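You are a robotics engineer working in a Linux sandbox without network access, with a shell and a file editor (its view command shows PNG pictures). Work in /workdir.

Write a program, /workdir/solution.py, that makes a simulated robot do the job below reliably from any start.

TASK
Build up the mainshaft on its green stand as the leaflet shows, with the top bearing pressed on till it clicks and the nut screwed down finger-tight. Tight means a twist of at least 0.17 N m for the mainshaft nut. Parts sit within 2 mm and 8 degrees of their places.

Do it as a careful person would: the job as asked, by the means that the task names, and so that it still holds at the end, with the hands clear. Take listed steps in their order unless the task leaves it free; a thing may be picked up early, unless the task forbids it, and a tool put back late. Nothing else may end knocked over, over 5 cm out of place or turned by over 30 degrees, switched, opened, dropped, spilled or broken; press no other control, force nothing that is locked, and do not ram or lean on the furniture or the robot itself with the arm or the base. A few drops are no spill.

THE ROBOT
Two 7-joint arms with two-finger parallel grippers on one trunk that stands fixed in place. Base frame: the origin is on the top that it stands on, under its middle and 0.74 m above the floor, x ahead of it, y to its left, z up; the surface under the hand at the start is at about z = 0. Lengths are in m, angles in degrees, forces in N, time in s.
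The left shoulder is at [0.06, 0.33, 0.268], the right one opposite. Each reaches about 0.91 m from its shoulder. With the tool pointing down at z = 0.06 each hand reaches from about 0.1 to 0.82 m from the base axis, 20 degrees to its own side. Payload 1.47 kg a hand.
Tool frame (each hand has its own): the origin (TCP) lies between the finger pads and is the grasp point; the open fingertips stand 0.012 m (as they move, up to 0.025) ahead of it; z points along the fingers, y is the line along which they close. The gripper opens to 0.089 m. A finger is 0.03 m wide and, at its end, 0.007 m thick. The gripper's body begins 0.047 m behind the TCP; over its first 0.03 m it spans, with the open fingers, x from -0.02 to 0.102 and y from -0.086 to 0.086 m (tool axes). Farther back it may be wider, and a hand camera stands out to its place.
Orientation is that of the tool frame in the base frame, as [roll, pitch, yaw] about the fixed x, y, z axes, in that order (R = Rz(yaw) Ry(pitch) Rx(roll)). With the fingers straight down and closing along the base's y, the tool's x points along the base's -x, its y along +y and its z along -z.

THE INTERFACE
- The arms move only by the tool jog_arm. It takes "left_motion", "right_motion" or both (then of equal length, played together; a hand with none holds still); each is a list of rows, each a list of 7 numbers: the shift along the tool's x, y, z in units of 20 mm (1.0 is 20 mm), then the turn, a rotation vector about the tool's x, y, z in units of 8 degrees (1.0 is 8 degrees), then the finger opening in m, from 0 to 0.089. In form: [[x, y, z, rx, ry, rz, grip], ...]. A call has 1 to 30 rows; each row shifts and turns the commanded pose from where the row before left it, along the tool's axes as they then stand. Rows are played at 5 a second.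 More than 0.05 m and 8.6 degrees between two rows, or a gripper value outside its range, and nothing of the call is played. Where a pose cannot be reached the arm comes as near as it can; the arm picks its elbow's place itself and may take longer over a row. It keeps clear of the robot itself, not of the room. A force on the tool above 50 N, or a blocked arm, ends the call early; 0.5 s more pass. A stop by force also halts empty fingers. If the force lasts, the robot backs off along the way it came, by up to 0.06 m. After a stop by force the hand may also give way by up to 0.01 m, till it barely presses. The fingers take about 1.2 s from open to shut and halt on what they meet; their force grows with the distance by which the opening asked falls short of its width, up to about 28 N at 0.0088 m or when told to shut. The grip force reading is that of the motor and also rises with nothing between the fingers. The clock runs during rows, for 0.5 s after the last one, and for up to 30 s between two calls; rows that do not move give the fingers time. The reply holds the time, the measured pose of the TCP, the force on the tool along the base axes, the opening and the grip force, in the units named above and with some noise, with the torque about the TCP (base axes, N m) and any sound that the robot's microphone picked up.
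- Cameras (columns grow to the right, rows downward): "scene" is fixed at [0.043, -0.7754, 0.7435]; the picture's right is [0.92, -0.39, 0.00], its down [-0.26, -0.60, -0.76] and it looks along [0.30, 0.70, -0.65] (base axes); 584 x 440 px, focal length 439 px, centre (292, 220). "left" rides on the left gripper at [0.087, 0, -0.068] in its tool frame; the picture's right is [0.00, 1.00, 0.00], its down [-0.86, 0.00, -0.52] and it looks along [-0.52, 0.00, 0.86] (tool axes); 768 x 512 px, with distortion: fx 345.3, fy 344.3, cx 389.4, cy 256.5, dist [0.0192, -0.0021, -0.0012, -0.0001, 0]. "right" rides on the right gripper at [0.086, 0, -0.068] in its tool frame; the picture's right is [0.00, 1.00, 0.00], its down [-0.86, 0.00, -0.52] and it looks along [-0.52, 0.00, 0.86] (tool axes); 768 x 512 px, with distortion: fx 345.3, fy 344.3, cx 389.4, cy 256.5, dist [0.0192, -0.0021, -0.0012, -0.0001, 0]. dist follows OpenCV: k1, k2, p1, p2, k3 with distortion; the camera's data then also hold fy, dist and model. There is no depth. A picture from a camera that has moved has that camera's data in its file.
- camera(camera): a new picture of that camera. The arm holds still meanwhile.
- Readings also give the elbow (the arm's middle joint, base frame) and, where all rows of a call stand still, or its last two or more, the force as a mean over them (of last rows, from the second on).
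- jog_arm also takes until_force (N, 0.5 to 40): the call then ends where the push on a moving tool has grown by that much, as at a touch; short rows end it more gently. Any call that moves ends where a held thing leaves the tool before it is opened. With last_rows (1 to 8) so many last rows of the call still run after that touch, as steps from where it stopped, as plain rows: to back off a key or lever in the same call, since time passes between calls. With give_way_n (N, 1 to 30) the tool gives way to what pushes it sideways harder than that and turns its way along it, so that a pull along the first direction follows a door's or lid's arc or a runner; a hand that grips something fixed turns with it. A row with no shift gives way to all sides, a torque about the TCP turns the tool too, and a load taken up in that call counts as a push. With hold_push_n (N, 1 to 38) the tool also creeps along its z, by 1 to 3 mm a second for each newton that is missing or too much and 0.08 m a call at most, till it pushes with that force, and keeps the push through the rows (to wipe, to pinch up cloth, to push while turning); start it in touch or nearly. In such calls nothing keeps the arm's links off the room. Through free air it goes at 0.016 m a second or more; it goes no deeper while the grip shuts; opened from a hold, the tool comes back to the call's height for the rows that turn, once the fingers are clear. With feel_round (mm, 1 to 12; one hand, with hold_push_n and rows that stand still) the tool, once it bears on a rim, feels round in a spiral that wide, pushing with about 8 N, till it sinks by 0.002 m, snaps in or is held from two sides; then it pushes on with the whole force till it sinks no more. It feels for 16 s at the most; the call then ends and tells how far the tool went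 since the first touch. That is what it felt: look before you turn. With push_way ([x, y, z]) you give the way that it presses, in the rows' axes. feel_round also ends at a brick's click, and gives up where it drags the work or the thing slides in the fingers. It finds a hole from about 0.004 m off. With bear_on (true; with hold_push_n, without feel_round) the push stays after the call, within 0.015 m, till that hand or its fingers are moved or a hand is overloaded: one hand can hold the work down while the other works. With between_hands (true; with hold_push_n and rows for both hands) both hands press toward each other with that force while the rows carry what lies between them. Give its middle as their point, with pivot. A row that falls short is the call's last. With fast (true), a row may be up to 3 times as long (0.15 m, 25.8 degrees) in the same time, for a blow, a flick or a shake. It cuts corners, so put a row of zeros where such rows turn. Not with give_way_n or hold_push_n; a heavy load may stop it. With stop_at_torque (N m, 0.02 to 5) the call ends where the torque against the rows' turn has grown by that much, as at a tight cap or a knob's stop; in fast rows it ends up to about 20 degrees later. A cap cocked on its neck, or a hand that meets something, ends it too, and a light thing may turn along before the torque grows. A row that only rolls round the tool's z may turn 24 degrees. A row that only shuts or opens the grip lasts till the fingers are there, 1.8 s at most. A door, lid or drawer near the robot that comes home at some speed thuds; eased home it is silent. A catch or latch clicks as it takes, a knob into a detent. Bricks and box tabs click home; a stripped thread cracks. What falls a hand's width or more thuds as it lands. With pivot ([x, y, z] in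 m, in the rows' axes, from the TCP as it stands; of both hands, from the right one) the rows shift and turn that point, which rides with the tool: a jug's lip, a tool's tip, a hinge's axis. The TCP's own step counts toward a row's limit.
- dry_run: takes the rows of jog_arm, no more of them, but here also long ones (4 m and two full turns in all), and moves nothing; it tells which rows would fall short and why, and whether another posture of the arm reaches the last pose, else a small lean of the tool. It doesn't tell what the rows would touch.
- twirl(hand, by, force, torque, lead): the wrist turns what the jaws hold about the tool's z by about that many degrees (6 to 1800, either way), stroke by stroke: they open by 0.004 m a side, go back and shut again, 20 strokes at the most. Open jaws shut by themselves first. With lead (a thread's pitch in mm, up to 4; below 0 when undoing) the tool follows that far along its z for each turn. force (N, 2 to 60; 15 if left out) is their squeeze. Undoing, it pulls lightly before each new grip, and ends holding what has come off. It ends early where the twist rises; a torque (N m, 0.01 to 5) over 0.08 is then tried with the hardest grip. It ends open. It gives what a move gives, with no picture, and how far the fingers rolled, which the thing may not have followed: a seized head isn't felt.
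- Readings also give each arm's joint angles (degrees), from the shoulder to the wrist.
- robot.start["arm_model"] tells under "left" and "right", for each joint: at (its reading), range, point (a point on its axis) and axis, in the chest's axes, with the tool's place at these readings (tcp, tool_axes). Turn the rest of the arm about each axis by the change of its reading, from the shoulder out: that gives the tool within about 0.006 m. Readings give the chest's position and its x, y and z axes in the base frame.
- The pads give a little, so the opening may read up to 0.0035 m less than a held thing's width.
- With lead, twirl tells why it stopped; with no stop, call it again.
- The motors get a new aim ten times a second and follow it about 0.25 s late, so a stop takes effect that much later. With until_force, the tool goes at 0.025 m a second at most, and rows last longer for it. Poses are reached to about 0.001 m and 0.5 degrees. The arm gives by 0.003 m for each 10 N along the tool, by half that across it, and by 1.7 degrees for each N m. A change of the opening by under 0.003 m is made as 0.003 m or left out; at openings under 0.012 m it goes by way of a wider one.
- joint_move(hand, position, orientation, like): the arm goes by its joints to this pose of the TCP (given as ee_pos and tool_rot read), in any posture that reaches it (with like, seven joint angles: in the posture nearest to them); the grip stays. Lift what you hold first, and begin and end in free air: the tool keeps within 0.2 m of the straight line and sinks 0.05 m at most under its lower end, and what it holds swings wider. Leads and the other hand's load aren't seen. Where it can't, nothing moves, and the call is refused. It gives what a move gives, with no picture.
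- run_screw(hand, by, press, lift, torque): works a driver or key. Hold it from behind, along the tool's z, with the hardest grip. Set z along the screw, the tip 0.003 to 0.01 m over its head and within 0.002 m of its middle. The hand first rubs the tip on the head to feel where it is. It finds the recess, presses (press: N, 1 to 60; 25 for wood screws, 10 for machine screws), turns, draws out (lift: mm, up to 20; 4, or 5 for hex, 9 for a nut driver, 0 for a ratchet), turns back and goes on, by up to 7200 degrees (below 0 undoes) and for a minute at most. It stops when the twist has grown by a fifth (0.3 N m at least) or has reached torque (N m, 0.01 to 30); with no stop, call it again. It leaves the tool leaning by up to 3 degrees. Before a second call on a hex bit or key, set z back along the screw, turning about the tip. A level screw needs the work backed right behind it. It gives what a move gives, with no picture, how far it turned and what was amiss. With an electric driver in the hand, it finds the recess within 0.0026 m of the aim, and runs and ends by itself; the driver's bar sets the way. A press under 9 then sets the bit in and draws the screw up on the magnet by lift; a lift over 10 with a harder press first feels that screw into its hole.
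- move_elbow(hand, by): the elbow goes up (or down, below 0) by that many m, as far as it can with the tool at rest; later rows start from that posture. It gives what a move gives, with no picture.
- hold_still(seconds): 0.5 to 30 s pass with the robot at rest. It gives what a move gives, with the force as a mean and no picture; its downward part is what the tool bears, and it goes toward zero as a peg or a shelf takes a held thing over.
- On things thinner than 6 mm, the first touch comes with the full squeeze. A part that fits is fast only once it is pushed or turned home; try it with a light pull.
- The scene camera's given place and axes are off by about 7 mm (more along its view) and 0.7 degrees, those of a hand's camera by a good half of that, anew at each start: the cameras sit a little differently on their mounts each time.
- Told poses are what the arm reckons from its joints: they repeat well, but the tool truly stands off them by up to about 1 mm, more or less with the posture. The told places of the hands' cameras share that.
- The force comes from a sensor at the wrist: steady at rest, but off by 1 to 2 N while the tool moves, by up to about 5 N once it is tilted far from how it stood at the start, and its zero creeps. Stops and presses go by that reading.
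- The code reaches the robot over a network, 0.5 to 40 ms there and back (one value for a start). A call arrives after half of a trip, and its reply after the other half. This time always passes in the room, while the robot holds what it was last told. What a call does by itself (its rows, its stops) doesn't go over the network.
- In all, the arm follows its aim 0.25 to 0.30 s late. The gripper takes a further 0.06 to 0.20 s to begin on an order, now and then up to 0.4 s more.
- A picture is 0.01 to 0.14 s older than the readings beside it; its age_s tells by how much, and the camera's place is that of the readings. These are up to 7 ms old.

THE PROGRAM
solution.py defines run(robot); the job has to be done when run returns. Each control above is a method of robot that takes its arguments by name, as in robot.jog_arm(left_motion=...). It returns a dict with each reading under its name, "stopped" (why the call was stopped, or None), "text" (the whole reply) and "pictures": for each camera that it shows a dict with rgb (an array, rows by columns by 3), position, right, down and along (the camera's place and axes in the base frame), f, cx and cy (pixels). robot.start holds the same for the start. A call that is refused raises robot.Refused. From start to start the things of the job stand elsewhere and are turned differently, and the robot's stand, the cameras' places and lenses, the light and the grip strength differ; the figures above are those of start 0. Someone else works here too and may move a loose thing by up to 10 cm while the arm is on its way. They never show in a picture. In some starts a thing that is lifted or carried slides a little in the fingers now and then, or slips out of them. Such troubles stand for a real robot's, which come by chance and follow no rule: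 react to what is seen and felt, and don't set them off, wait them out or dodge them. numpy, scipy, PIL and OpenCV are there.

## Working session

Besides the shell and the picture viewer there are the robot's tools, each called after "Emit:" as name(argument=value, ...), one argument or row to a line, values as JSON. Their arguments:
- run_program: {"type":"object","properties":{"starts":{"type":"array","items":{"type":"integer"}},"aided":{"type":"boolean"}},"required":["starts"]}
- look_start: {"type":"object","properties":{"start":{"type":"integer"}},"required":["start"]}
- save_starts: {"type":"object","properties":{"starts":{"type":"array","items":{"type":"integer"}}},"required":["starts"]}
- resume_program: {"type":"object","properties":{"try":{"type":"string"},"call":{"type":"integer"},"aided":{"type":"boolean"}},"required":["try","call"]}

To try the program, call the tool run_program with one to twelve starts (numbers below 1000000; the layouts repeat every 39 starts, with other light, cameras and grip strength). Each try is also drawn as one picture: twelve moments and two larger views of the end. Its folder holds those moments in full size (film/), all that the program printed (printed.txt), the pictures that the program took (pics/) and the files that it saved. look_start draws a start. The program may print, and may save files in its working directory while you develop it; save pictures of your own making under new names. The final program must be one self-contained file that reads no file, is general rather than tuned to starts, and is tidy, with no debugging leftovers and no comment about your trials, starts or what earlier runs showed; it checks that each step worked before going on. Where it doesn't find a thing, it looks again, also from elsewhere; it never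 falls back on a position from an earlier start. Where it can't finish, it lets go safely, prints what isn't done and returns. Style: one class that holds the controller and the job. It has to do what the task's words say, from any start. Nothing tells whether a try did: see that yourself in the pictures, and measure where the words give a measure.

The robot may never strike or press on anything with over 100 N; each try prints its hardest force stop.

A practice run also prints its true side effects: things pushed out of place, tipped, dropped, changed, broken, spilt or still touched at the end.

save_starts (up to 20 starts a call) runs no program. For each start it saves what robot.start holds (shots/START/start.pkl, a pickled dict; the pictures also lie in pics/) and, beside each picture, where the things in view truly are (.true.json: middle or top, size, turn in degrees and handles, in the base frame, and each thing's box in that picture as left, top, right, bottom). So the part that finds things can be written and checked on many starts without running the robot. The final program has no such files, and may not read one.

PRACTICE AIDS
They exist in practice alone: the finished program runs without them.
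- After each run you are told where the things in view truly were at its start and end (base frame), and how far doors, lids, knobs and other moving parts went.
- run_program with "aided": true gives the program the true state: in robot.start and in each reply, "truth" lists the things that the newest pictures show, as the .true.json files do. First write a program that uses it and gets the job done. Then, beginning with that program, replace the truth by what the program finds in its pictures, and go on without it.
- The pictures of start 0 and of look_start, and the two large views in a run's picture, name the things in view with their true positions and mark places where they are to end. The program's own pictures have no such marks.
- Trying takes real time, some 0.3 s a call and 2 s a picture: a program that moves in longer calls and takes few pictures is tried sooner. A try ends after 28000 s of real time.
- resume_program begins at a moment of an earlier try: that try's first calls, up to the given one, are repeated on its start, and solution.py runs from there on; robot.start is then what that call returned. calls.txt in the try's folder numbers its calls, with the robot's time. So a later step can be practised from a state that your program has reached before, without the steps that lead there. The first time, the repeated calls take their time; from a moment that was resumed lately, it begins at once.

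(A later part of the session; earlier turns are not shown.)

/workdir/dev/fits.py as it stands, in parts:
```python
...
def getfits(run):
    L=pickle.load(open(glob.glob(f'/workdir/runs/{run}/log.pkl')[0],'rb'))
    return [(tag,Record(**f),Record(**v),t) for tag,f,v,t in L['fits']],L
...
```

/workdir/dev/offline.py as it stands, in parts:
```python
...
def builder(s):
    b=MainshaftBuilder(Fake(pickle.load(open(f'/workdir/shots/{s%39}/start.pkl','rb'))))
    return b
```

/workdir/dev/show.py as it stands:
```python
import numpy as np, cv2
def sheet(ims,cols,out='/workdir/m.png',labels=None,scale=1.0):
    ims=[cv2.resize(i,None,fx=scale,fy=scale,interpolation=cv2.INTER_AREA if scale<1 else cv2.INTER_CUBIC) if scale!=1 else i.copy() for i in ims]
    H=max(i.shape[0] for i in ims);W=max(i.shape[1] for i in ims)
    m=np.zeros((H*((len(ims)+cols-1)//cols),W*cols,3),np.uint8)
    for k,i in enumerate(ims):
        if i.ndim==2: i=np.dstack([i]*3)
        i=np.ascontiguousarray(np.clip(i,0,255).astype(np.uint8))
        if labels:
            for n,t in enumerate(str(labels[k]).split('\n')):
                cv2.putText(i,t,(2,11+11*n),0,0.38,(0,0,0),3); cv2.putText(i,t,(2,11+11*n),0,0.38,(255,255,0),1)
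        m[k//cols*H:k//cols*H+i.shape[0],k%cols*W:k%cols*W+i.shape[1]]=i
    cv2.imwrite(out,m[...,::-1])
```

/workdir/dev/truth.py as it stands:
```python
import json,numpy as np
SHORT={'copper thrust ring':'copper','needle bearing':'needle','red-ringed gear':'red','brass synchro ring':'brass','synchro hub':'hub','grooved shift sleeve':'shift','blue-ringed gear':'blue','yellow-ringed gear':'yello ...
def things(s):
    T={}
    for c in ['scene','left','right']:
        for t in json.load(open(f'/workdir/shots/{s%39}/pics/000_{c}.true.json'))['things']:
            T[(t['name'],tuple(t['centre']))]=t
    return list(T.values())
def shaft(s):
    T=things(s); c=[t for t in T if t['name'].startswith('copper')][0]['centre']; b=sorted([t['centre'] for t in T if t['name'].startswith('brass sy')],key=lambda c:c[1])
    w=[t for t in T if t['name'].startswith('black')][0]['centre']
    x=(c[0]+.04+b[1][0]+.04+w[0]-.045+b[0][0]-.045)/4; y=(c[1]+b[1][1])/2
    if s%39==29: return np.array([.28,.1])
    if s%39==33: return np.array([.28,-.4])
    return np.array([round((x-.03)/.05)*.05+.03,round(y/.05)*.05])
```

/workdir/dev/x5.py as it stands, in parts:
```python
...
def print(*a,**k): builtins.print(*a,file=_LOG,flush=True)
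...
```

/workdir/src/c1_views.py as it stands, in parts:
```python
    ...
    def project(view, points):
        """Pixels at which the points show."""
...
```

Emit:
run_program(
  starts=[117,120,122,123,124,125,131,132,133,135,136,137],
)

```text
start 117: the program ran to its end; ended at 1179 s after 782 calls; force stops 0; side effects: none; picture: runs/032_start117/film.png
truly, at the start (base frame, m): copper thrust ring middle [0.252, -0.112, 0.019], turned -89.0 degrees; needle bearing middle [0.191, 0.269, 0.017], turned 4.0 degrees; red-ringed gear middle [0.428, 0.178, 0.022], turned -147.0 degrees; brass synchro ring middle [0.243, 0.124, 0.02], turned -58.0 degrees; synchro hub middle [0.078, -0.134, 0.009], turned -127.0 degrees; grooved shift sleeve middle [0.328, 0.122, 0.021], turned -36.0 degrees; brass synchro ring middle [0.339, -0.195, 0.02], turned -23.0 degrees; needle bearing middle [0.422, -0.198, 0.022], turned 7.0 degrees; blue-ringed gear middle [0.423, -0.311, 0.022], turned -160.0 degrees; yellow-ringed gear middle [0.386, 0.015, 0.009], turned 166.0 degrees; distance sleeve middle [0.221, 0.32, 0.015], turned 159.0 degrees; green-ringed gear middle [0.122, -0.041, 0.008], turned -112.0 degrees; black lock washer middle [0.332, 0.292, 0.019], turned 52.0 degrees; mainshaft bearing middle [0.182, -0.405, 0.007], turned -74.0 degrees; mainshaft nut middle [0.083, 0.23, 0.007], turned 60.0 degrees; left gear board middle [0.33, 0.207, 0.009], turned -91.0 degrees
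truly, at the end (base frame, m): red-ringed gear middle [0.281, 0.0, 0.071], turned -170.0 degrees; brass synchro ring middle [0.28, 0.0, 0.105], turned -87.0 degrees; grooved shift sleeve middle [0.28, 0.0, 0.093], turned -44.0 degrees; blue-ringed gear middle [0.28, -0.001, 0.115], turned -113.0 degrees; yellow-ringed gear middle [0.28, 0.0, 0.137], turned 151.0 degrees; distance sleeve middle [0.28, 0.0, 0.151], turned 159.0 degrees; green-ringed gear middle [0.28, 0.0, 0.165], turned -92.0 degrees; black lock washer middle [0.28, 0.001, 0.189], turned -41.0 degrees; mainshaft bearing middle [0.28, 0.0, 0.18], turned 15.0 degrees; mainshaft nut middle [0.28, 0.0, 0.197], turned -163.0 degrees; flange nut middle [0.29, 0.636, 0.082], turned -90.0 degrees; pump cover middle [0.29, 0.58, 0.069], turned -90.0 degrees; flange nut middle [0.29, 0.524, 0.082], turned -90.0 degrees; pump gear middle [0.26, 0.41, 0.036], turned -90.0 degrees; wooden gear block middle [0.26, 0.41, 0.013], turned -90.0 degrees
needed []

start 120: the program ran to its end; ended at 1378 s after 938 calls; force stops 0; side effects: none; picture: runs/032_start120/film.png
truly, at the start (base frame, m): copper thrust ring middle [0.258, -0.208, 0.019], turned -91.0 degrees; needle bearing middle [0.377, 0.007, 0.022], turned 47.0 degrees; red-ringed gear middle [0.34, -0.107, 0.021], turned 159.0 degrees; brass synchro ring middle [0.24, 0.02, 0.02], turned -57.0 degrees; synchro hub middle [0.354, -0.396, 0.018], turned 139.0 degrees; grooved shift sleeve middle [0.14, -0.14, 0.012], turned 134.0 degrees; brass synchro ring middle [0.342, -0.294, 0.02], turned -25.0 degrees; needle bearing middle [0.411, -0.133, 0.013], turned 11.0 degrees; blue-ringed gear middle [0.206, -0.313, 0.019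], turned 46.0 degrees; yellow-ringed gear middle [0.095, 0.014, 0.009], turned 79.0 degrees; distance sleeve middle [0.427, 0.18, 0.015], turned 130.0 degrees; green-ringed gear middle [0.428, -0.069, 0.008], turned -51.0 degrees; black lock washer middle [0.325, 0.19, 0.019], turned 53.0 degrees; mainshaft nut middle [0.118, -0.051, 0.007], turned -132.0 degrees; left gear board middle [0.325, 0.105, 0.009], turned -90.0 degrees; right gear board middle [0.342, -0.294, 0.009], turned -91.0 degrees
truly, at the end (base frame, m): red-ringed gear middle [0.281, -0.1, 0.071], turned -146.0 degrees; grooved shift sleeve middle [0.279, -0.1, 0.093], turned 150.0 degrees; brass synchro ring middle [0.281, -0.1, 0.105], turned 17.0 degrees; blue-ringed gear middle [0.281, -0.101, 0.115], turned 20.0 degrees; yellow-ringed gear middle [0.28, -0.1, 0.137], turned 89.0 degrees; distance sleeve middle [0.281, -0.1, 0.151], turned 101.0 degrees; green-ringed gear middle [0.28, -0.1, 0.165], turned -29.0 degrees; black lock washer middle [0.28, -0.099, 0.189], turned 40.0 degrees; mainshaft bearing middle [0.28, -0.1, 0.18], turned -134.0 degrees; mainshaft nut middle [0.28, -0.1, 0.197], turned -106.0 degrees; pump cover middle [0.29, 0.48, 0.069], turned -90.0 degrees; flange nut middle [0.29, 0.424, 0.082], turned -90.0 degrees
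needed []

start 122: the program ran to its end; ended at 1347 s after 920 calls; force stops 0; side effects: none; picture: runs/032_start122/film.png
truly, at the start (base frame, m): copper thrust ring middle [0.188, -0.169, 0.019], turned -90.0 degrees; needle bearing middle [0.189, 0.176, 0.022], turned 94.0 degrees; red-ringed gear middle [0.044, 0.182, 0.013], turned -66.0 degrees; brass synchro ring middle [0.19, 0.07, 0.02], turned -57.0 degrees; synchro hub middle [0.267, -0.13, 0.018], turned -125.0 degrees; grooved shift sleeve middle [0.275, 0.07, 0.021], turned -35.0 degrees; brass synchro ring middle [0.274, -0.253, 0.02], turned -24.0 degrees; needle bearing middle [0.246, -0.427, 0.013], turned 27.0 degrees; blue-ringed gear middle [0.366, -0.305, 0.022], turned -48.0 degrees; yellow-ringed gear middle [0.408, 0.239, 0.015], turned -171.0 degrees; distance sleeve middle [0.19, 0.24, 0.015], turned 20.0 degrees; green-ringed gear middle [0.354, -0.052, 0.008], turned -75.0 degrees; black lock washer middle [0.275, 0.24, 0.019], turned 53.0 degrees; mainshaft bearing middle [0.384, -0.227, 0.016], turned 14.0 degrees; mainshaft nut middle [0.345, 0.177, 0.016], turned -17.0 degrees; mainshaft leaflet middle [0.552, -0.068, 0.133], turned -90.0 degrees
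truly, at the end (base frame, m): red-ringed gear middle [0.23, -0.05, 0.071], turned -146.0 degrees; grooved shift sleeve middle [0.229, -0.05, 0.093], turned -74.0 degrees; brass synchro ring middle [0.231, -0.049, 0.105], turned 18.0 degrees; blue-ringed gear middle [0.23, -0.05, 0.115], turned -14.0 degrees; yellow-ringed gear middle [0.23, -0.05, 0.137], turned -151.0 degrees; distance sleeve middle [0.23, -0.05, 0.151], turned -12.0 degrees; green-ringed gear middle [0.23, -0.05, 0.165], turned -31.0 degrees; black lock washer middle [0.229, -0.05, 0.189], turned 51.0 degrees; mainshaft bearing middle [0.23, -0.05, 0.18], turned 44.0 degrees; mainshaft nut middle [0.23, -0.05, 0.197], turned 10.0 degrees; pump cover middle [0.24, 0.53, 0.069], turned -90.0 degrees; brass wear plate middle [0.24, 0.53, 0.055], turned -90.0 degrees; flange nut middle [0.24, 0.474, 0.082], turned -90.0 degrees; pump gear middle [0.21, 0.36, 0.036], turned -90.0 degrees
needed []

start 123: the program ran to its end; ended at 1339 s after 914 calls; force stops 0; side effects: none; picture: runs/032_start123/film.png
truly, at the start (base frame, m): copper thrust ring middle [0.254, -0.054, 0.019], turned -92.0 degrees; red-ringed gear middle [0.477, 0.366, 0.018], turned 98.0 degrees; brass synchro ring middle [0.254, 0.217, 0.02], turned -54.0 degrees; synchro hub middle [0.208, 0.111, 0.014], turned 59.0 degrees; grooved shift sleeve middle [0.385, 0.265, 0.021], turned 154.0 degrees; brass synchro ring middle [0.336, -0.143, 0.02], turned -26.0 degrees; needle bearing middle [0.346, -0.256, 0.022], turned 79.0 degrees; blue-ringed gear middle [0.33, -0.056, 0.022], turned -64.0 degrees; yellow-ringed gear middle [0.39, 0.1, 0.009], turned 4.0 degrees; distance sleeve middle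 [0.136, 0.454, 0.006], turned 165.0 degrees; green-ringed gear middle [0.127, -0.112, 0.008], turned 81.0 degrees; black lock washer middle [0.329, 0.391, 0.019], turned 56.0 degrees; mainshaft bearing middle [0.452, -0.229, 0.016], turned -103.0 degrees; mainshaft nut middle [0.263, 0.325, 0.016], turned -40.0 degrees
truly, at the end (base frame, m): red-ringed gear middle [0.281, 0.1, 0.071], turned 133.0 degrees; grooved shift sleeve middle [0.28, 0.1, 0.093], turned 179.0 degrees; brass synchro ring middle [0.281, 0.1, 0.105], turned -16.0 degrees; blue-ringed gear middle [0.281, 0.101, 0.115], turned -15.0 degrees; yellow-ringed gear middle [0.28, 0.1, 0.137], turned -29.0 degrees; distance sleeve middle [0.28, 0.1, 0.151], turned 65.0 degrees; green-ringed gear middle [0.28, 0.1, 0.165], turned 91.0 degrees; black lock washer middle [0.28, 0.1, 0.189], turned -15.0 degrees; mainshaft bearing middle [0.28, 0.1, 0.18], turned -75.0 degrees; mainshaft nut middle [0.28, 0.1, 0.197], turned -81.0 degrees; flange nut middle [0.29, 0.624, 0.082], turned -90.0 degrees; pump cover middle [0.29, 0.68, 0.069], turned -90.0 degrees; brass wear plate middle [0.29, 0.68, 0.055], turned -90.0 degrees; pump gear middle [0.26, 0.51, 0.036], turned -90.0 degrees; wooden gear block middle [0.26, 0.51, 0.013], turned -90.0 degrees
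needed []

start 124: the program ran to its end; ended at 1261 s after 849 calls; force stops 0; side effects: none; picture: runs/032_start124/film.png
truly, at the start (base frame, m): copper thrust ring middle [0.192, -0.164, 0.019], turned -91.0 degrees; needle bearing middle [0.311, 0.128, 0.022], turned -25.0 degrees; red-ringed gear middle [0.356, 0.246, 0.022], turned 30.0 degrees; brass synchro ring middle [0.19, 0.07, 0.02], turned -57.0 degrees; synchro hub middle [0.365, -0.208, 0.018], turned 63.0 degrees; grooved shift sleeve middle [0.015, 0.169, 0.012], turned -116.0 degrees; brass synchro ring middle [0.276, -0.25, 0.02], turned -25.0 degrees; needle bearing middle [0.11, -0.164, 0.013], turned 57.0 degrees; yellow-ringed gear middle [0.302, -0.047, 0.013], turned -138.0 degrees; distance sleeve middle [0.093, 0.228, 0.006], turned 111.0 degrees; green-ringed gear middle [0.01, -0.096, 0.008], turned 48.0 degrees; black lock washer middle [0.275, 0.24, 0.019], turned 53.0 degrees; mainshaft bearing middle [0.026, -0.216, 0.007], turned -4.0 degrees; mainshaft nut middle [0.37, -0.092, 0.007], turned -7.0 degrees; mainshaft leaflet middle [0.524, -0.049, 0.133], turned -93.0 degrees
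truly, at the end (base frame, m): red-ringed gear middle [0.231, -0.049, 0.071], turned 28.0 degrees; grooved shift sleeve middle [0.23, -0.05, 0.093], turned -56.0 degrees; brass synchro ring middle [0.23, -0.05, 0.105], turned 19.0 degrees; blue-ringed gear middle [0.23, -0.051, 0.115], turned -165.0 degrees; yellow-ringed gear middle [0.23, -0.05, 0.137], turned -150.0 degrees; distance sleeve middle [0.23, -0.05, 0.151], turned 171.0 degrees; green-ringed gear middle [0.23, -0.05, 0.165], turned -90.0 degrees; black lock washer middle [0.23, -0.049, 0.189], turned -71.0 degrees; mainshaft bearing middle [0.23, -0.05, 0.18], turned 136.0 degrees; mainshaft nut middle [0.23, -0.05, 0.197], turned 40.0 degrees; pump gear middle [0.21, 0.36, 0.036], turned -90.0 degrees
needed []

start 125: the program ran to its end; ended at 1062 s after 744 calls; force stops 0; side effects: none; picture: runs/032_start125/film.png
truly, at the start (base frame, m): copper thrust ring middle [0.253, -0.233, 0.019], turned -88.0 degrees; needle bearing middle [0.102, 0.096, 0.013], turned 144.0 degrees; red-ringed gear middle [0.186, 0.214, 0.019], turned 163.0 degrees; brass synchro ring middle [0.24, 0.02, 0.02], turned -57.0 degrees; synchro hub middle [0.154, -0.427, 0.009], turned 129.0 degrees; grooved shift sleeve middle [0.296, 0.115, 0.021], turned -89.0 degrees; brass synchro ring middle [0.341, -0.314, 0.02], turned -22.0 degrees; needle bearing middle [0.39, -0.141, 0.013], turned -146.0 degrees; blue-ringed gear middle [0.412, -0.402, 0.022], turned 105.0 degrees; yellow-ringed gear middle [0.422, -0.066, 0.009], turned 42.0 degrees; distance sleeve middle [0.389, 0.196, 0.015], turned -141.0 degrees; green-ringed gear middle [0.167, -0.133, 0.008], turned -54.0 degrees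; black lock washer middle [0.325, 0.19, 0.019], turned 53.0 degrees; mainshaft bearing middle [0.443, -0.324, 0.016], turned 83.0 degrees; mainshaft nut middle [0.139, -0.029, 0.007], turned 7.0 degrees; right gear board middle [0.341, -0.314, 0.009], turned -88.0 degrees
truly, at the end (base frame, m): red-ringed gear middle [0.28, -0.101, 0.071], turned 88.0 degrees; grooved shift sleeve middle [0.28, -0.1, 0.093], turned -104.0 degrees; brass synchro ring middle [0.28, -0.1, 0.105], turned 19.0 degrees; blue-ringed gear middle [0.28, -0.1, 0.115], turned 165.0 degrees; yellow-ringed gear middle [0.28, -0.1, 0.137], turned 29.0 degrees; distance sleeve middle [0.28, -0.1, 0.151], turned -147.0 degrees; green-ringed gear middle [0.28, -0.1, 0.165], turned -29.0 degrees; black lock washer middle [0.28, -0.1, 0.189], turned 52.0 degrees; mainshaft bearing middle [0.28, -0.1, 0.18], turned 93.0 degrees; mainshaft nut middle [0.28, -0.1, 0.197], turned -3.0 degrees
needed []

start 131: the program ran to its end; ended at 1113 s after 766 calls; force stops 0; side effects: none; picture: runs/032_start131/film.png
truly, at the start (base frame, m): copper thrust ring middle [0.252, -0.009, 0.019], turned -88.0 degrees; red-ringed gear middle [0.395, 0.268, 0.022], turned 125.0 degrees; brass synchro ring middle [0.232, 0.229, 0.02], turned -58.0 degrees; synchro hub middle [0.109, 0.116, 0.009], turned -163.0 degrees; grooved shift sleeve middle [0.369, 0.142, 0.012], turned 55.0 degrees; brass synchro ring middle [0.34, -0.091, 0.02], turned -22.0 degrees; needle bearing middle [0.173, -0.097, 0.013], turned 41.0 degrees; blue-ringed gear middle [0.149, -0.24, 0.013], turned -85.0 degrees; yellow-ringed gear middle [0.216, 0.334, 0.018], turned -27.0 degrees; distance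 sleeve middle [0.441, 0.388, 0.015], turned 104.0 degrees; green-ringed gear middle [0.432, -0.219, 0.014], turned -9.0 degrees; black lock washer middle [0.321, 0.397, 0.019], turned 52.0 degrees; mainshaft bearing middle [0.428, -0.009, 0.016], turned 63.0 degrees; mainshaft nut middle [0.453, 0.096, 0.007], turned -120.0 degrees; flange nut middle [0.29, 0.624, 0.082], turned -90.0 degrees; right gear board middle [0.34, -0.091, 0.009], turned -88.0 degrees
truly, at the end (base frame, m): red-ringed gear middle [0.28, 0.1, 0.071], turned 98.0 degrees; brass synchro ring middle [0.28, 0.099, 0.105], turned -68.0 degrees; grooved shift sleeve middle [0.28, 0.1, 0.093], turned 31.0 degrees; blue-ringed gear middle [0.28, 0.099, 0.115], turned -150.0 degrees; yellow-ringed gear middle [0.28, 0.1, 0.137], turned -89.0 degrees; distance sleeve middle [0.28, 0.1, 0.151], turned 20.0 degrees; green-ringed gear middle [0.28, 0.1, 0.165], turned 153.0 degrees; black lock washer middle [0.279, 0.1, 0.189], turned -2.0 degrees; mainshaft bearing middle [0.28, 0.1, 0.18], turned 93.0 degrees; mainshaft nut middle [0.28, 0.1, 0.197], turned -23.0 degrees
needed []

start 132: the program ran to its end; ended at 1235 s after 866 calls; force stops 0; side effects: none; picture: runs/032_start132/film.png
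truly, at the start (base frame, m): copper thrust ring middle [0.229, -0.221, 0.019], turned -88.0 degrees; needle bearing middle [0.168, 0.038, 0.013], turned -133.0 degrees; red-ringed gear middle [0.421, 0.033, 0.022], turned -39.0 degrees; brass synchro ring middle [0.24, 0.02, 0.02], turned -57.0 degrees; synchro hub middle [0.189, -0.382, 0.017], turned -72.0 degrees; grooved shift sleeve middle [0.325, 0.02, 0.021], turned -35.0 degrees; brass synchro ring middle [0.317, -0.303, 0.02], turned -22.0 degrees; needle bearing middle [0.358, -0.403, 0.022], turned 38.0 degrees; blue-ringed gear middle [0.288, -0.528, 0.013], turned -4.0 degrees; yellow-ringed gear middle [0.233, 0.199, 0.018], turned -133.0 degrees; distance sleeve middle [0.11, 0.212, 0.006], turned 78.0 degrees; green-ringed gear middle [0.423, -0.113, 0.008], turned -173.0 degrees; black lock washer middle [0.325, 0.19, 0.019], turned 53.0 degrees; mainshaft bearing middle [0.159, -0.08, 0.007], turned 43.0 degrees; mainshaft nut middle [0.44, 0.2, 0.016], turned 32.0 degrees; left gear board middle [0.325, 0.105, 0.009], turned -90.0 degrees
truly, at the end (base frame, m): red-ringed gear middle [0.279, -0.1, 0.071], turned -68.0 degrees; brass synchro ring middle [0.28, -0.1, 0.105], turned -86.0 degrees; grooved shift sleeve middle [0.28, -0.101, 0.093], turned -47.0 degrees; blue-ringed gear middle [0.28, -0.099, 0.115], turned 2.0 degrees; yellow-ringed gear middle [0.28, -0.1, 0.137], turned -152.0 degrees; distance sleeve middle [0.28, -0.1, 0.151], turned 37.0 degrees; green-ringed gear middle [0.28, -0.1, 0.165], turned -149.0 degrees; black lock washer middle [0.281, -0.1, 0.189], turned 52.0 degrees; mainshaft bearing middle [0.28, -0.1, 0.18], turned 8.0 degrees; mainshaft nut middle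 [0.28, -0.1, 0.197], turned 83.0 degrees
needed []

start 133: the program ran to its end; ended at 1408 s after 946 calls; force stops 0; side effects: none; picture: runs/032_start133/film.png
truly, at the start (base frame, m): copper thrust ring middle [0.24, -0.22, 0.019], turned -90.0 degrees; needle bearing middle [0.412, -0.096, 0.013], turned -38.0 degrees; red-ringed gear middle [0.425, 0.191, 0.022], turned -76.0 degrees; brass synchro ring middle [0.24, 0.02, 0.02], turned -57.0 degrees; synchro hub middle [0.26, -0.439, 0.015], turned -176.0 degrees; grooved shift sleeve middle [0.349, 0.08, 0.021], turned -60.0 degrees; brass synchro ring middle [0.325, -0.305, 0.02], turned -24.0 degrees; needle bearing middle [0.415, -0.355, 0.022], turned 149.0 degrees; blue-ringed gear middle [0.117, -0.209, 0.013], turned -104.0 degrees; yellow-ringed gear middle [0.199, -0.073, 0.009], turned 110.0 degrees; distance sleeve middle [0.441, 0.088, 0.015], turned -1.0 degrees; green-ringed gear middle [0.191, -0.141, 0.008], turned -173.0 degrees; black lock washer middle [0.325, 0.19, 0.019], turned 53.0 degrees; mainshaft bearing middle [0.484, -0.472, 0.007], turned -65.0 degrees; mainshaft nut middle [0.16, 0.219, 0.007], turned 12.0 degrees; mainshaft leaflet middle [0.585, -0.065, 0.133], turned -93.0 degrees
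truly, at the end (base frame, m): red-ringed gear middle [0.281, -0.101, 0.071], turned -84.0 degrees; brass synchro ring middle [0.28, -0.1, 0.105], turned -11.0 degrees; grooved shift sleeve middle [0.28, -0.099, 0.093], turned -92.0 degrees; blue-ringed gear middle [0.28, -0.1, 0.115], turned -165.0 degrees; yellow-ringed gear middle [0.28, -0.1, 0.137], turned 28.0 degrees; distance sleeve middle [0.28, -0.1, 0.151], turned -16.0 degrees; green-ringed gear middle [0.28, -0.1, 0.165], turned -90.0 degrees; black lock washer middle [0.28, -0.1, 0.189], turned 44.0 degrees; mainshaft bearing middle [0.28, -0.1, 0.18], turned 3.0 degrees; mainshaft nut middle [0.28, -0.1, 0.197], turned 18.0 degrees; pump cover middle [0.29, 0.48, 0.069], turned -90.0 degrees; brass wear plate middle [0.29, 0.48, 0.055], turned -90.0 degrees; flange nut middle [0.29, 0.424, 0.082], turned -90.0 degrees
needed []

start 135: the program ran to its end; ended at 1081 s after 754 calls; force stops 0; side effects: none; picture: runs/032_start135/film.png
truly, at the start (base frame, m): copper thrust ring middle [0.226, -0.217, 0.019], turned -85.0 degrees; needle bearing middle [0.467, 0.042, 0.017], turned -83.0 degrees; red-ringed gear middle [0.027, 0.173, 0.013], turned -129.0 degrees; brass synchro ring middle [0.24, 0.02, 0.02], turned -57.0 degrees; synchro hub middle [0.26, -0.381, 0.018], turned -59.0 degrees; grooved shift sleeve middle [0.238, 0.117, 0.021], turned -168.0 degrees; brass synchro ring middle [0.318, -0.294, 0.02], turned -19.0 degrees; needle bearing middle [0.4, -0.357, 0.022], turned -115.0 degrees; blue-ringed gear middle [0.162, -0.084, 0.013], turned -145.0 degrees; yellow-ringed gear middle [0.426, 0.193, 0.018], turned 163.0 degrees; distance sleeve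 middle [0.155, 0.038, 0.006], turned 104.0 degrees; green-ringed gear middle [0.284, -0.472, 0.008], turned -150.0 degrees; black lock washer middle [0.325, 0.19, 0.019], turned 53.0 degrees; mainshaft nut middle [0.369, -0.097, 0.007], turned 176.0 degrees; mainshaft leaflet middle [0.61, -0.172, 0.133], turned -93.0 degrees; right gear board middle [0.318, -0.294, 0.009], turned -85.0 degrees
truly, at the end (base frame, m): red-ringed gear middle [0.281, -0.1, 0.071], turned 179.0 degrees; brass synchro ring middle [0.28, -0.099, 0.105], turned -87.0 degrees; grooved shift sleeve middle [0.28, -0.1, 0.093], turned 173.0 degrees; blue-ringed gear middle [0.28, -0.1, 0.115], turned -152.0 degrees; yellow-ringed gear middle [0.28, -0.099, 0.137], turned 148.0 degrees; distance sleeve middle [0.28, -0.1, 0.151], turned 119.0 degrees; green-ringed gear middle [0.28, -0.1, 0.165], turned -94.0 degrees; black lock washer middle [0.28, -0.099, 0.189], turned 39.0 degrees; mainshaft bearing middle [0.28, -0.1, 0.18], turned 142.0 degrees; mainshaft nut middle [0.28, -0.1, 0.197], turned -125.0 degrees; pump cover middle [0.29, 0.48, 0.069], turned -90.0 degrees
needed []

start 136: the program ran to its end; ended at 1316 s after 905 calls; force stops 0; side effects: none; picture: runs/032_start136/film.png
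truly, at the start (base frame, m): copper thrust ring middle [0.19, -0.17, 0.019], turned -90.0 degrees; needle bearing middle [0.313, 0.181, 0.022], turned 160.0 degrees; red-ringed gear middle [0.101, 0.006, 0.013], turned 127.0 degrees; brass synchro ring middle [0.194, 0.07, 0.02], turned -59.0 degrees; synchro hub middle [0.342, -0.386, 0.016], turned -144.0 degrees; grooved shift sleeve middle [0.356, 0.026, 0.021], turned -82.0 degrees; brass synchro ring middle [0.275, -0.255, 0.02], turned -24.0 degrees; needle bearing middle [0.401, -0.114, 0.013], turned 137.0 degrees; blue-ringed gear middle [0.078, -0.212, 0.013], turned 177.0 degrees; yellow-ringed gear middle [0.1, 0.14, 0.009], turned 163.0 degrees; distance sleeve middle [0.13, -0.072, 0.006], turned -82.0 degrees; green-ringed gear middle [0.409, -0.297, 0.014], turned 8.0 degrees; black lock washer middle [0.284, 0.238, 0.019], turned 51.0 degrees; mainshaft bearing middle [0.24, -0.445, 0.007], turned 43.0 degrees; mainshaft nut middle [0.348, -0.058, 0.007], turned -130.0 degrees; left gear board middle [0.282, 0.153, 0.009], turned -92.0 degrees
truly, at the end (base frame, m): red-ringed gear middle [0.229, -0.05, 0.071], turned 137.0 degrees; grooved shift sleeve middle [0.23, -0.049, 0.093], turned -95.0 degrees; brass synchro ring middle [0.23, -0.05, 0.105], turned 19.0 degrees; blue-ringed gear middle [0.23, -0.05, 0.115], turned 109.0 degrees; yellow-ringed gear middle [0.23, -0.05, 0.137], turned -88.0 degrees; distance sleeve middle [0.23, -0.05, 0.151], turned -102.0 degrees; green-ringed gear middle [0.23, -0.05, 0.165], turned 89.0 degrees; black lock washer middle [0.231, -0.05, 0.189], turned 49.0 degrees; mainshaft bearing middle [0.23, -0.05, 0.18], turned 133.0 degrees; mainshaft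 nut middle [0.23, -0.05, 0.197], turned -39.0 degrees; pump cover middle [0.24, 0.53, 0.069], turned -90.0 degrees; flange nut middle [0.24, 0.474, 0.082], turned -90.0 degrees; pump gear middle [0.21, 0.36, 0.036], turned -90.0 degrees
needed []

start 137: the program ran to its end; ended at 1122 s after 779 calls; force stops 0; side effects: none; picture: runs/032_start137/film.png
truly, at the start (base frame, m): copper thrust ring middle [0.25, -0.119, 0.019], turned -91.0 degrees; needle bearing middle [0.156, 0.017, 0.013], turned -27.0 degrees; red-ringed gear middle [0.334, 0.191, 0.022], turned 161.0 degrees; brass synchro ring middle [0.24, 0.12, 0.02], turned -57.0 degrees; synchro hub middle [0.371, -0.31, 0.018], turned 156.0 degrees; grooved shift sleeve middle [0.424, 0.089, 0.021], turned 42.0 degrees; brass synchro ring middle [0.334, -0.205, 0.02], turned -25.0 degrees; needle bearing middle [0.258, -0.414, 0.013], turned 37.0 degrees; blue-ringed gear middle [0.147, -0.057, 0.013], turned -146.0 degrees; yellow-ringed gear middle [0.13, 0.206, 0.009], turned -84.0 degrees; distance sleeve middle [0.38, 0.307, 0.015], turned 15.0 degrees; green-ringed gear middle [0.233, -0.327, 0.017], turned 58.0 degrees; black lock washer middle [0.325, 0.29, 0.019], turned 53.0 degrees; mainshaft bearing middle [0.146, -0.18, 0.007], turned 109.0 degrees; mainshaft nut middle [0.247, 0.316, 0.016], turned 136.0 degrees
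truly, at the end (base frame, m): red-ringed gear middle [0.28, 0.001, 0.071], turned 133.0 degrees; grooved shift sleeve middle [0.28, 0.0, 0.093], turned 13.0 degrees; brass synchro ring middle [0.28, 0.0, 0.105], turned 7.0 degrees; blue-ringed gear middle [0.28, 0.0, 0.115], turned -175.0 degrees; yellow-ringed gear middle [0.28, 0.0, 0.137], turned -31.0 degrees; distance sleeve middle [0.28, 0.0, 0.151], turned 5.0 degrees; green-ringed gear middle [0.28, 0.0, 0.165], turned 91.0 degrees; black lock washer middle [0.28, 0.001, 0.189], turned -21.0 degrees; mainshaft bearing middle [0.28, 0.0, 0.18], turned 108.0 degrees; mainshaft nut middle [0.28, 0.0, 0.197], turned 137.0 degrees; pump cover middle [0.29, 0.58, 0.069], turned -90.0 degrees; brass wear plate middle [0.29, 0.58, 0.055], turned -90.0 degrees; flange nut middle [0.29, 0.524, 0.082], turned -90.0 degrees; pump gear middle [0.26, 0.41, 0.036], turned -90.0 degrees; wooden gear block middle [0.26, 0.41, 0.013], turned -90.0 degrees
needed []
```

```bash
cd /workdir; cat > dev/sum.sh <<'E'
for d in runs/$1_start*; do echo "--- $d $(tail -1 $d/log.txt)"; grep -E 'Mishap|Not done|take off|put down|refused|jogged|off posture|no way|heard|felt|STOP|twirl' $d/log.txt | grep -v "STOP.*sank" | grep -v "\['heard: snap'\]" | sed 's/stopped in row . (.* hand): //; s/; the commanded pose is now the measured one//; s/ F \[.*//' | cut -c1-130 | grep -v -E 'STOP.*(torque|twist)' ; done
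E
bash dev/sum.sh 032 | cut -c1-140
```

```text
--- runs/032_start117 real 1597 sim 1179.4
take off left [-0.7 -0.  -0.8] -0.8 1.29 [ 33.  10.  -0. 107.  37. 102.  42.]
refused left [  57.   -27.7    1.3  163.2  -15.1   75.9 -168.2] [ 59. -28.   1. 165. -46.  61. 129.] it found no way there; nothin
jogged [  3.9 -53.6  64.7 168.4   9.5  45.4  87. ] None
off posture left [  3.9 -53.6  64.7 168.4   9.5  45.4  87. ] [ 59. -28.   1. 165. -46.  61. 129.]
  put down pitch -40 l 291.6 193.2 44.1 TOUCH
refused right [ 80.1  13.    4.1 147.3 -10.2 -20.3   4. ] [  64.    3.    1.  115.   19.   75. -108.] it found no way there; nothi
jogged [  33.1    3.7   32.4  115.4   17.8   74.4 -107.2] None
off posture right [  33.1    3.7   32.4  115.4   17.8   74.4 -107.2] [  68.   23.   -0.  109.   29.   79. -146.]
  put down pitch -40 r 118.3 107.1 30.0 TOUCH
  twirl r 280.3 -0.1 222.5 
  twirl r 280.0 0.3 219.2 the twist at the wrist rose to the torque asked for
--- runs/032_start120 real 1805 sim 1378.1
refused right [-77.9 -60.1  -0.7 160.2  -0.5  80.    0.6] [ 20. -27.   0. 157.  -0.  25.   0.] it found no way there; nothing move
jogged [-11.  -30.9  33.3 155.1  33.   29.4 -23.8] None
off posture right [-11.  -30.9  33.3 155.1  33.   29.4 -23.8] [ 20. -27.   0. 157.  -0.  25.   0.]
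  put down pitch 0 r 395.7 -235.9 38.3 TOUCH
  STOP 504.0 the held thing left the tool
Mishap: the needle bearing slipped out of the fingers.
  put down pitch -48 r 95.2 -119.5 35.4 TOUCH
  STOP 939.6 stopped (right hand): the held thing left the tool
   ['heard: thud'] 939.6
off posture right [ 35.3 -52.1   4.9 154.7 -19.6  58.4  53.7] [ 57. -54.  -0. 158. -20.  55.  45.]
Mishap: the mainshaft bearing slipped out of the fingers.
  STOP 1020.2 the held thing left the tool
Mishap: the mainshaft bearing slipped out of the fingers.
  STOP 1147.3 the held thing left the tool
  twirl l 279.4 -100.2 223.5 
  twirl l 279.4 -100.2 218.7 the twist at the wrist rose to the torque asked for
--- runs/032_start122 real 1704 sim 1347.0
take off right [-0.7  0.  -0.7] -0.73 1.07 [ 86. -16.   2. 134. -40.  89. -51.]
Mishap: the shift sleeve is not where it was seen.
take off right [-0.5 -0.  -0.9] -0.8 1.6 [ 53.  18.   0.  94.   7. 121.   9.]
  STOP 857.7 the held thing left the tool
Mishap: the distance sleeve slipped out of the fingers.
  felt -> 169.5 r 229.5 -49.6 197.0 it sank and bears again, or is held from two sides
  felt -> 174.5 r 230.0 -50.5 200.3 it sank and bears again, or is held from two sides
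  twirl l 230.0 -50.7 222.5 
  twirl l 229.7 -50.3 217.7 
  twirl l 229.7 -50.1 216.7 the twist at the wrist rose to the torque asked for
--- runs/032_start123 real 1818 sim 1339.4
  put down pitch 0 r 84.3 132.2 30.6 TOUCH
Mishap: the needle bearing is not where it was seen.
take off left [-0.7  0.  -0.7] -0.66 0.99 [ 51.   5.   0. 108.  -6. 108.  -9.]
take off left [-0.6 -0.  -0.8] -0.8 1.44 [ 78. -13.   1. 133. -41.  95. -46.]
take off left [-0.7  0.  -0.7] -0.8 0.89 [ 75.  -4.   1. 124. -35. 102. -39.]
  felt -> 105.9 l 279.9 95.9 135.1 it sank and bears again, or is held from two sides
  STOP 1116.5 the held thing left the tool
  twirl l 280.2 99.7 222.2 
  twirl l 280.6 99.8 218.2 the twist at the wrist rose to the torque asked for
--- runs/032_start124 real 1670 sim 1261.3
  put down pitch 0 r 252.2 150.3 37.7 TOUCH
  felt -> 168.6 l 229.8 -48.2 197.6 it sank and bears again, or is held from two sides
  felt -> 170.4 r 229.3 -50.7 198.4 it sank and bears again, or is held from two sides
  pressed l 229.5 -51.3 212.1 
  felt -> 191.3 l 228.0 -46.7 213.8 it sank and bears again, or is held from two sides
  felt -> 191.2 l 229.0 -46.1 213.7 it sank and bears again, or is held from two sides
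  felt -> 191.5 l 229.3 -46.6 213.9 it sank and bears again, or is held from two sides
  felt -> 191.7 l 227.5 -46.2 214.1 it sank and bears again, or is held from two sides
  felt -> 192.2 l 226.9 -44.2 214.4 
  felt -> 191.8 l 226.8 -45.9 214.0 it sank and bears again, or is held from two sides
  put down pitch -11 l 231.7 151.5 36.3 TOUCH
  twirl r 230.2 -50.2 223.8 
  twirl r 230.1 -49.8 220.2 the twist at the wrist rose to the torque asked for
--- runs/032_start125 real 1435 sim 1061.7
  twirl r 280.2 -100.3 223.8 
  twirl r 280.3 -99.5 219.1 the twist at the wrist rose to the torque asked for
--- runs/032_start131 real 1495 sim 1112.6
  put down pitch -40 l 140.5 -37.9 36.1 TOUCH
off posture right [ 28.9  -2.1  22.6 112.    0.8  70.    2.6] [ 63.   1.  -0. 107.   0.  72.   3.]
  pressed r 282.3 102.5 212.2 
  twirl l 281.1 100.3 225.6 
  twirl l 280.1 99.7 221.4 the twist at the wrist rose to the torque asked for
--- runs/032_start132 real 1593 sim 1234.9
refused right [-33.3 -15.6  -2.  154.8   5.7  77.3 165.6] [ -15.    2.   -1.  144.   50.   74. -149.] it found no way there; nothi
jogged [  -5.7    2.2  -10.8  144.1   50.3   74.6 -149.2] None
  put down pitch -55 r 374.8 -249.0 35.1 TOUCH
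  STOP 583.7 the held thing left the tool
Mishap: the blue-ringed gear slipped out of the fingers.
  STOP 772.8 the held thing left the tool
Mishap: the distance sleeve slipped out of the fingers.
  twirl l 279.9 -99.6 223.0 
  twirl l 279.7 -99.7 218.5 
  twirl l 280.0 -99.6 217.7 the twist at the wrist rose to the torque asked for
--- runs/032_start133 real 1832 sim 1408.0
  STOP 252.6 the held thing left the tool
Mishap: the brass synchro ring slipped out of the fingers.
  STOP 442.3 the held thing left the tool
Mishap: the shift sleeve slipped out of the fingers.
Mishap: the shift sleeve is not where it was seen.
take off right [-0.6 -0.  -0.8] -0.8 1.27 [ 81. -23.   2. 143. -47.  87. -53.]
  felt -> 81.5 r 280.7 -96.1 110.8 it sank and bears again, or is held from two sides
  felt -> 191.6 l 279.0 -96.8 214.0 it sank and bears again, or is held from two sides
  felt -> 191.8 l 280.6 -96.6 214.2 it sank and bears again, or is held from two sides
  felt -> 191.1 l 280.9 -97.0 213.9 it sank and bears again, or is held from two sides
  felt -> 191.5 l 279.2 -96.7 214.2 it sank and bears again, or is held from two sides
  felt -> 191.9 l 280.3 -96.4 214.7 it sank and bears again, or is held from two sides
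  felt -> 191.9 l 278.5 -95.4 214.6 it sank and bears again, or is held from two sides
  put down pitch -11 l 272.3 103.0 36.6 TOUCH
  felt -> 198.7 r 279.6 -100.1 228.1 it sank and bears again, or is held from two sides
  twirl r 280.5 -100.6 221.8 
  twirl r 280.4 -100.2 217.1 
  twirl r 279.9 -100.2 217.8 the twist at the wrist rose to the torque asked for
--- runs/032_start135 real 1437 sim 1081.0
  STOP 118.7 the held thing left the tool
Mishap: the copper thrust ring slipped out of the fingers.
  pressed r 280.5 -98.6 212.6 
  twirl r 279.9 -100.1 223.1 
  twirl r 279.6 -99.8 217.6 the twist at the wrist rose to the torque asked for
--- runs/032_start136 real 1703 sim 1316.2
off posture left [ 16.4   0.6  24.6 113.5  -0.5  65.8  23.2] [ 75.  16.  -0. 115.   0.  49.   0.]
  STOP 131.6 the held thing left the tool
  felt -> 139.2 l 230.6 -49.7 161.7 
  STOP 371.3 the held thing left the tool
Mishap: the synchro hub slipped out of the fingers.
Mishap: the yellow-ringed gear is not where it was seen.
refused right [ 55.3  17.7  18.5 140.  -54.5 -18.8  24.1] [ 52. -12.  18. 143. -54.   7. -39.] it found no way there; nothing move
jogged [ 45.1 -12.8  25.4 143.5 -50.7   5.6 -41.9] None
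  put down pitch -40 r 93.2 106.1 29.0 TOUCH
  STOP 906.4 the held thing left the tool
  felt -> 174.3 r 229.8 -50.7 200.6 it sank and bears again, or is held from two sides
  felt -> 190.8 l 231.0 -49.9 212.6 it sank and bears again, or is held from two sides
  twirl r 230.3 -49.9 222.2 
  twirl r 230.0 -49.3 217.9 the twist at the wrist rose to the torque asked for
--- runs/032_start137 real 1455 sim 1121.8
  STOP 825.5 the held thing left the tool
  STOP 876.8 stopped (left hand): the held thing left the tool
   ['heard: thud'] 876.8
off posture left [ 17.1 -28.2   0.3 153.   -1.9  69.   -5.3] [ 57.  -3.   0. 109.  -1.  89.  -3.]
Mishap: the mainshaft nut slipped out of the fingers.
  twirl l 280.1 -0.2 222.1 
  twirl l 280.1 -0.3 217.8 the twist at the wrist rose to the torque asked for
```

```bash
cd /workdir; for s in 124 133; do echo "--- $s"; sed -n '/== washer/,/== nut/p' runs/032_start$s/log.txt | grep -v 'STOP.*sank' | sed 's/stopped in row . (.* hand): //; s/; the commanded pose is now the measured one//; s/it sank and bears again, or is held from two sides/SANK/' | cut -c1-135 | head -24; done
```

```text
--- 124
== washer 937.7
plan left 120 0 0.018 0.34 [ 22. -43.  -0. 171.  -0.  52. -38.]
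  #69 sight washer [275.6 241.3  17.7] tilt 4 score 0.93
  #70 sight washer [275.7 240.5  18.9] tilt 1 score 0.82
  closed l 275.8 240.7 40.8  F [0.2, 0.4, 0.7] 0.01 w 0.0307 27.7 ['head pan, tilt: [-6.3, 68.8]']
  #71 held FAR washer [230.7 -48.1 263.3] tilt 8 score 0.63
     held [-0.1  0.  22.3] -> [-0.1 -0.  21.1] pitch 0.0 -> -8.0
  #72 held washer [230.2 -48.8 261.5] tilt 1 score 0.62
     held [-0.1 -0.  21.1] -> [-0.1 -0.  21.2] pitch -8.0 -> -7.3
  lower 185.0 -> 191.2 l 228.9 -47.1 213.7 TOUCH F [0.0, 0.3, 1.2] -0.01 w 0.0307 26.9 ['head pan, tilt: [-6.3, 68.8]']
  felt -> 191.3 l 228.0 -46.7 213.8 SANK F [0.6, -0.6, 1.8] 0.0 w 0.0307 28.3 ['the left tool went since the first touch: [-0.001, 0.00
  lower 185.0 -> 191.3 l 228.0 -46.7 213.8 TOUCH F [0.5, -0.1, 1.7] -0.01 w 0.0307 27.2 ['head pan, tilt: [-6.3, 68.8]']
  felt -> 191.2 l 229.0 -46.1 213.7 SANK F [0.4, -0.9, 1.5] -0.01 w 0.0307 28.2 ['the left tool went since the first touch: [0.001, 0.0
  lower 185.0 -> 191.2 l 229.0 -46.1 213.7 TOUCH F [0.1, -0.3, 1.4] 0.0 w 0.0307 28.3 ['head pan, tilt: [-6.3, 68.8]']
  #73 held washer [231.1 -48.7 262. ] tilt 2 score 0.66
     held [-0.1 -0.  21.2] -> [ 0.2 -0.  21.2] pitch -7.3 -> -9.4
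  lower 185.0 -> 191.8 l 228.8 -46.5 214.2 TOUCH F [0.0, 0.8, 1.5] -0.02 w 0.0307 27.9 ['head pan, tilt: [-6.3, 68.8]']
  felt -> 191.5 l 229.3 -46.6 213.9 SANK F [-0.3, 1.1, 1.8] -0.02 w 0.0307 27.2 ['the left tool went since the first touch: [0.0006, -0
  lower 185.0 -> 191.5 l 229.2 -46.6 213.9 TOUCH F [-0.2, 0.7, 1.4] -0.01 w 0.0307 27.5 ['head pan, tilt: [-6.3, 68.8]']
  felt -> 191.7 l 227.5 -46.2 214.1 SANK F [1.3, -0.3, 1.8] -0.01 w 0.0307 27.9 ['the left tool went since the first touch: [-0.0018, 0
  lower 185.0 -> 191.7 l 227.5 -46.2 214.1 TOUCH F [0.5, -0.3, 1.5] 0.0 w 0.0307 28.1 ['head pan, tilt: [-6.3, 68.8]']
  #74 held washer [231.1 -48.9 262.4] tilt 2 score 0.66
     held [ 0.2 -0.  21.2] -> [ 0.3 -0.  21.1] pitch -9.4 -> -11.0
  lower 185.0 -> 192.4 l 228.3 -45.2 214.5 TOUCH F [0.0, -0.3, 1.6] -0.02 w 0.0307 27.9 ['head pan, tilt: [-6.3, 68.8]']
--- 133
== washer 1092.3
plan left 135 0 0.018 0.02 [ 28. -24.  -0. 160.   0.  45. -17.]
  #76 sight washer [326.3 189.9  19.2] tilt 4 score 0.92
  #77 sight washer [326.5 189.6  19.5] tilt 0 score 0.82
  closed l 325.7 189.8 40.6  F [0.5, -0.2, 0.2] 0.0 w 0.0308 27.9 
  #78 held FAR washer [280.9 -99.4 263.3] tilt 7 score 0.60
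     held [ 0.  -0.  22.1] -> [-0.1 -0.  21.1] pitch 0.1 -> -7.2
  #79 held washer [280.9 -99.1 261.7] tilt 1 score 0.59
     held [-0.1 -0.  21.1] -> [-0.1 -0.  21.1] pitch -7.2 -> -7.8
  lower 185.0 -> 191.6 l 279.6 -97.9 214.1 TOUCH F [0.5, 0.2, 1.0] -0.01 w 0.0308 27.9 
  felt -> 191.6 l 279.0 -96.8 214.0 SANK F [1.6, -1.3, 0.6] 0.0 w 0.0308 27.7 ['the left tool went since the first touch: [-0.0008, 0.0
  lower 185.0 -> 191.6 l 279.0 -96.8 214.0 TOUCH F [1.3, -0.7, 0.6] -0.01 w 0.0308 28.4 
  felt -> 191.8 l 280.6 -96.6 214.2 SANK F [-0.1, -0.6, 1.0] -0.01 w 0.0308 27.4 ['the left tool went since the first touch: [0.0015, 0
  lower 185.0 -> 191.8 l 280.5 -96.6 214.2 TOUCH F [-0.1, -0.1, 0.9] -0.01 w 0.0308 27.7 
  #80 held washer [281.5 -99.7 261.1] tilt 1 score 0.63
     held [-0.1 -0.  21.1] -> [-0.1 -0.  21.4] pitch -7.8 -> -8.2
  lower 185.0 -> 191.3 l 279.8 -96.8 214.1 TOUCH F [0.2, -0.2, 0.5] 0.01 w 0.0308 27.8 
  felt -> 191.1 l 280.9 -97.0 213.9 SANK F [0.2, 0.0, 1.1] 0.0 w 0.0308 28.1 ['the left tool went since the first touch: [0.0014, -0.00
  lower 185.0 -> 191.1 l 280.8 -97.1 213.9 TOUCH F [0.3, 0.0, 1.0] 0.0 w 0.0308 28.4 
  felt -> 191.5 l 279.2 -96.7 214.2 SANK F [1.8, -1.4, 0.8] -0.01 w 0.0308 27.4 ['the left tool went since the first touch: [-0.0018, 0
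  lower 185.0 -> 191.5 l 279.3 -96.7 214.2 TOUCH F [1.3, -0.7, 1.0] -0.01 w 0.0308 28.4 
  #81 held washer [281.3 -99.5 261.4] tilt 3 score 0.64
     held [-0.1 -0.  21.4] -> [ 0.  -0.  21.6] pitch -8.2 -> -11.4
  lower 185.0 -> 192.0 l 279.4 -95.9 214.7 TOUCH F [0.4, -0.1, 0.7] 0.0 w 0.0305 28.0 
```

```bash
cd /workdir; cat dev/fits.py | head -30; grep -h -A1 'held.* washer' runs/029*/log.txt runs/032*/log.txt | grep -o 'pitch.*' | tr '\n' ';' ; python dev/fits.py 032_start124:71,72,74 032_start133:78,79 032_start125:68
```

```text
import sys; sys.path.insert(0,'/workdir/dev')
from sv import *
from show import sheet
def getfits(run):
    L=pickle.load(open(glob.glob(f'/workdir/runs/{run}/log.pkl')[0],'rb'))
    return [(tag,Record(**f),Record(**v),t) for tag,f,v,t in L['fits']],L
if __name__=='__main__':
    b=builder(0); ims=[];labs=[]
    for arg in sys.argv[1:]:
        run,ids=arg.split(':'); F,_=getfits(run)
        for i in (range(len(F)) if ids=='all' else [k for k in range(len(F)) if ids in F[k][0]+' '+F[k][1].kind] if not ids[0].isdigit() else map(int,ids.split(','))):
            tag,f,v,t=F[i]; ims.append(draw(b,f,Record(view=v),220,R=min(v.rgb.shape[0]/2,345*1.0*max(KINDS[f.kind].width,0.036)/((f.centre-v.eye)@v.axes[2])))); labs.append('%s #%d %s %s\n%.2f z%.1f t%.0f'%(run.split('start')[-1],i,tag,f.kind,f.score,f.centre[2]*1000,b.angle(f.axis,UP)))
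    sheet(ims,6,labels=labs)
pitch 0.1 -> -1.2;pitch 15.1 -> 15.3;pitch 15.3 -> 11.9;pitch 0.2 -> -8.2;pitch -8.2 -> -7.9;pitch 0.1 -> -1.5;pitch 0.2 -> -0.9;pitch -0.0 -> -1.5;pitch 0.1 -> -1.9;pitch 0.2 -> -0.7;pitch 0.1 -> -1.5;pitch 0.2 -> -7.2;pitch -7.2 -> -7.2;pitch -7.2 -> -5.7;pitch 0.1 -> -1.4;pitch 0.2 -> -0.5;pitch -0.0 -> -1.8;pitch 0.1 -> -1.4;pitch 0.1 -> -1.6;pitch 0.2 -> -1.3;pitch 0.0 -> -8.0;pitch -8.0 -> -7.3;pitch -7.3 -> -9.4;pitch -9.4 -> -11.0;pitch 0.1 -> -1.4;pitch 0.1 -> -1.6;pitch -0.1 -> -1.4;pitch -0.0 -> -1.0;pitch 0.1 -> -7.2;pitch -7.2 -> -7.8;pitch -7.8 -> -8.2;pitch -8.2 -> -11.4;pitch 0.2 -> -1.7;pitch -0.1 -> -1.5;pitch 0.2 -> -1.3;pitch 0.1 -> -1.8;
```

View /workdir/m.png

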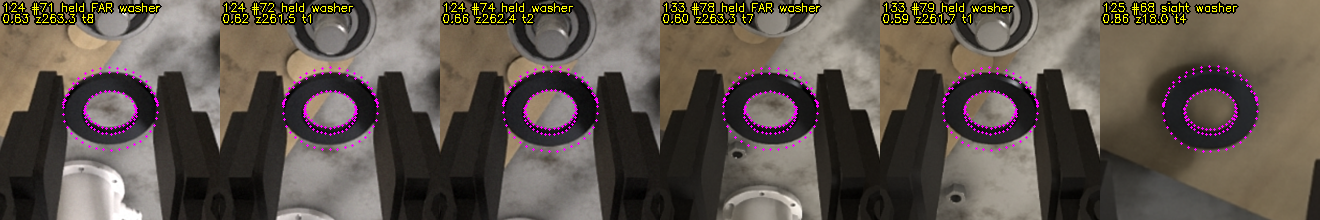

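```bash
cd /workdir; cat > t.py <<'E'
import sys; sys.path.insert(0,'/workdir/dev')
from fits import *
b=builder(0)
import glob
ims=[]
for run,i in (('032_start124',71),('032_start133',78),('032_start125',None)):
    F,_=getfits(run)
    if i is None: i=[k for k in range(len(F)) if 'held' in F[k][0] and F[k][1].kind=='washer'][0]
    tag,f,v,t=F[i]; c=b.project(v,f.centre).astype(int)
    im=v.rgb[c[1]-55:c[1]+55,c[0]-55:c[0]+55].astype(float); im=(255*(im/255)**0.5).astype(np.uint8)
    ims.append(cv2.resize(im,None,fx=4,fy=4,interpolation=cv2.INTER_CUBIC))
cv2.imwrite('m.png',np.hstack(ims)[...,::-1])
E
python t.py; python - <<'E'
import sys; sys.path.insert(0,'/workdir/dev')
from truth import *
print([t for t in things(7) if 'washer' in t['name']][0])
E
```

```text
{'name': 'black lock washer', 'centre': [0.275, 0.24, 0.019], 'size': [0.031, 0.031, 0.003], 'yaw': 53.0, 'tilt': 0, 'foot_top_z': [0.017, 0.02], 'box': [757, 64, 784, 94]}
```

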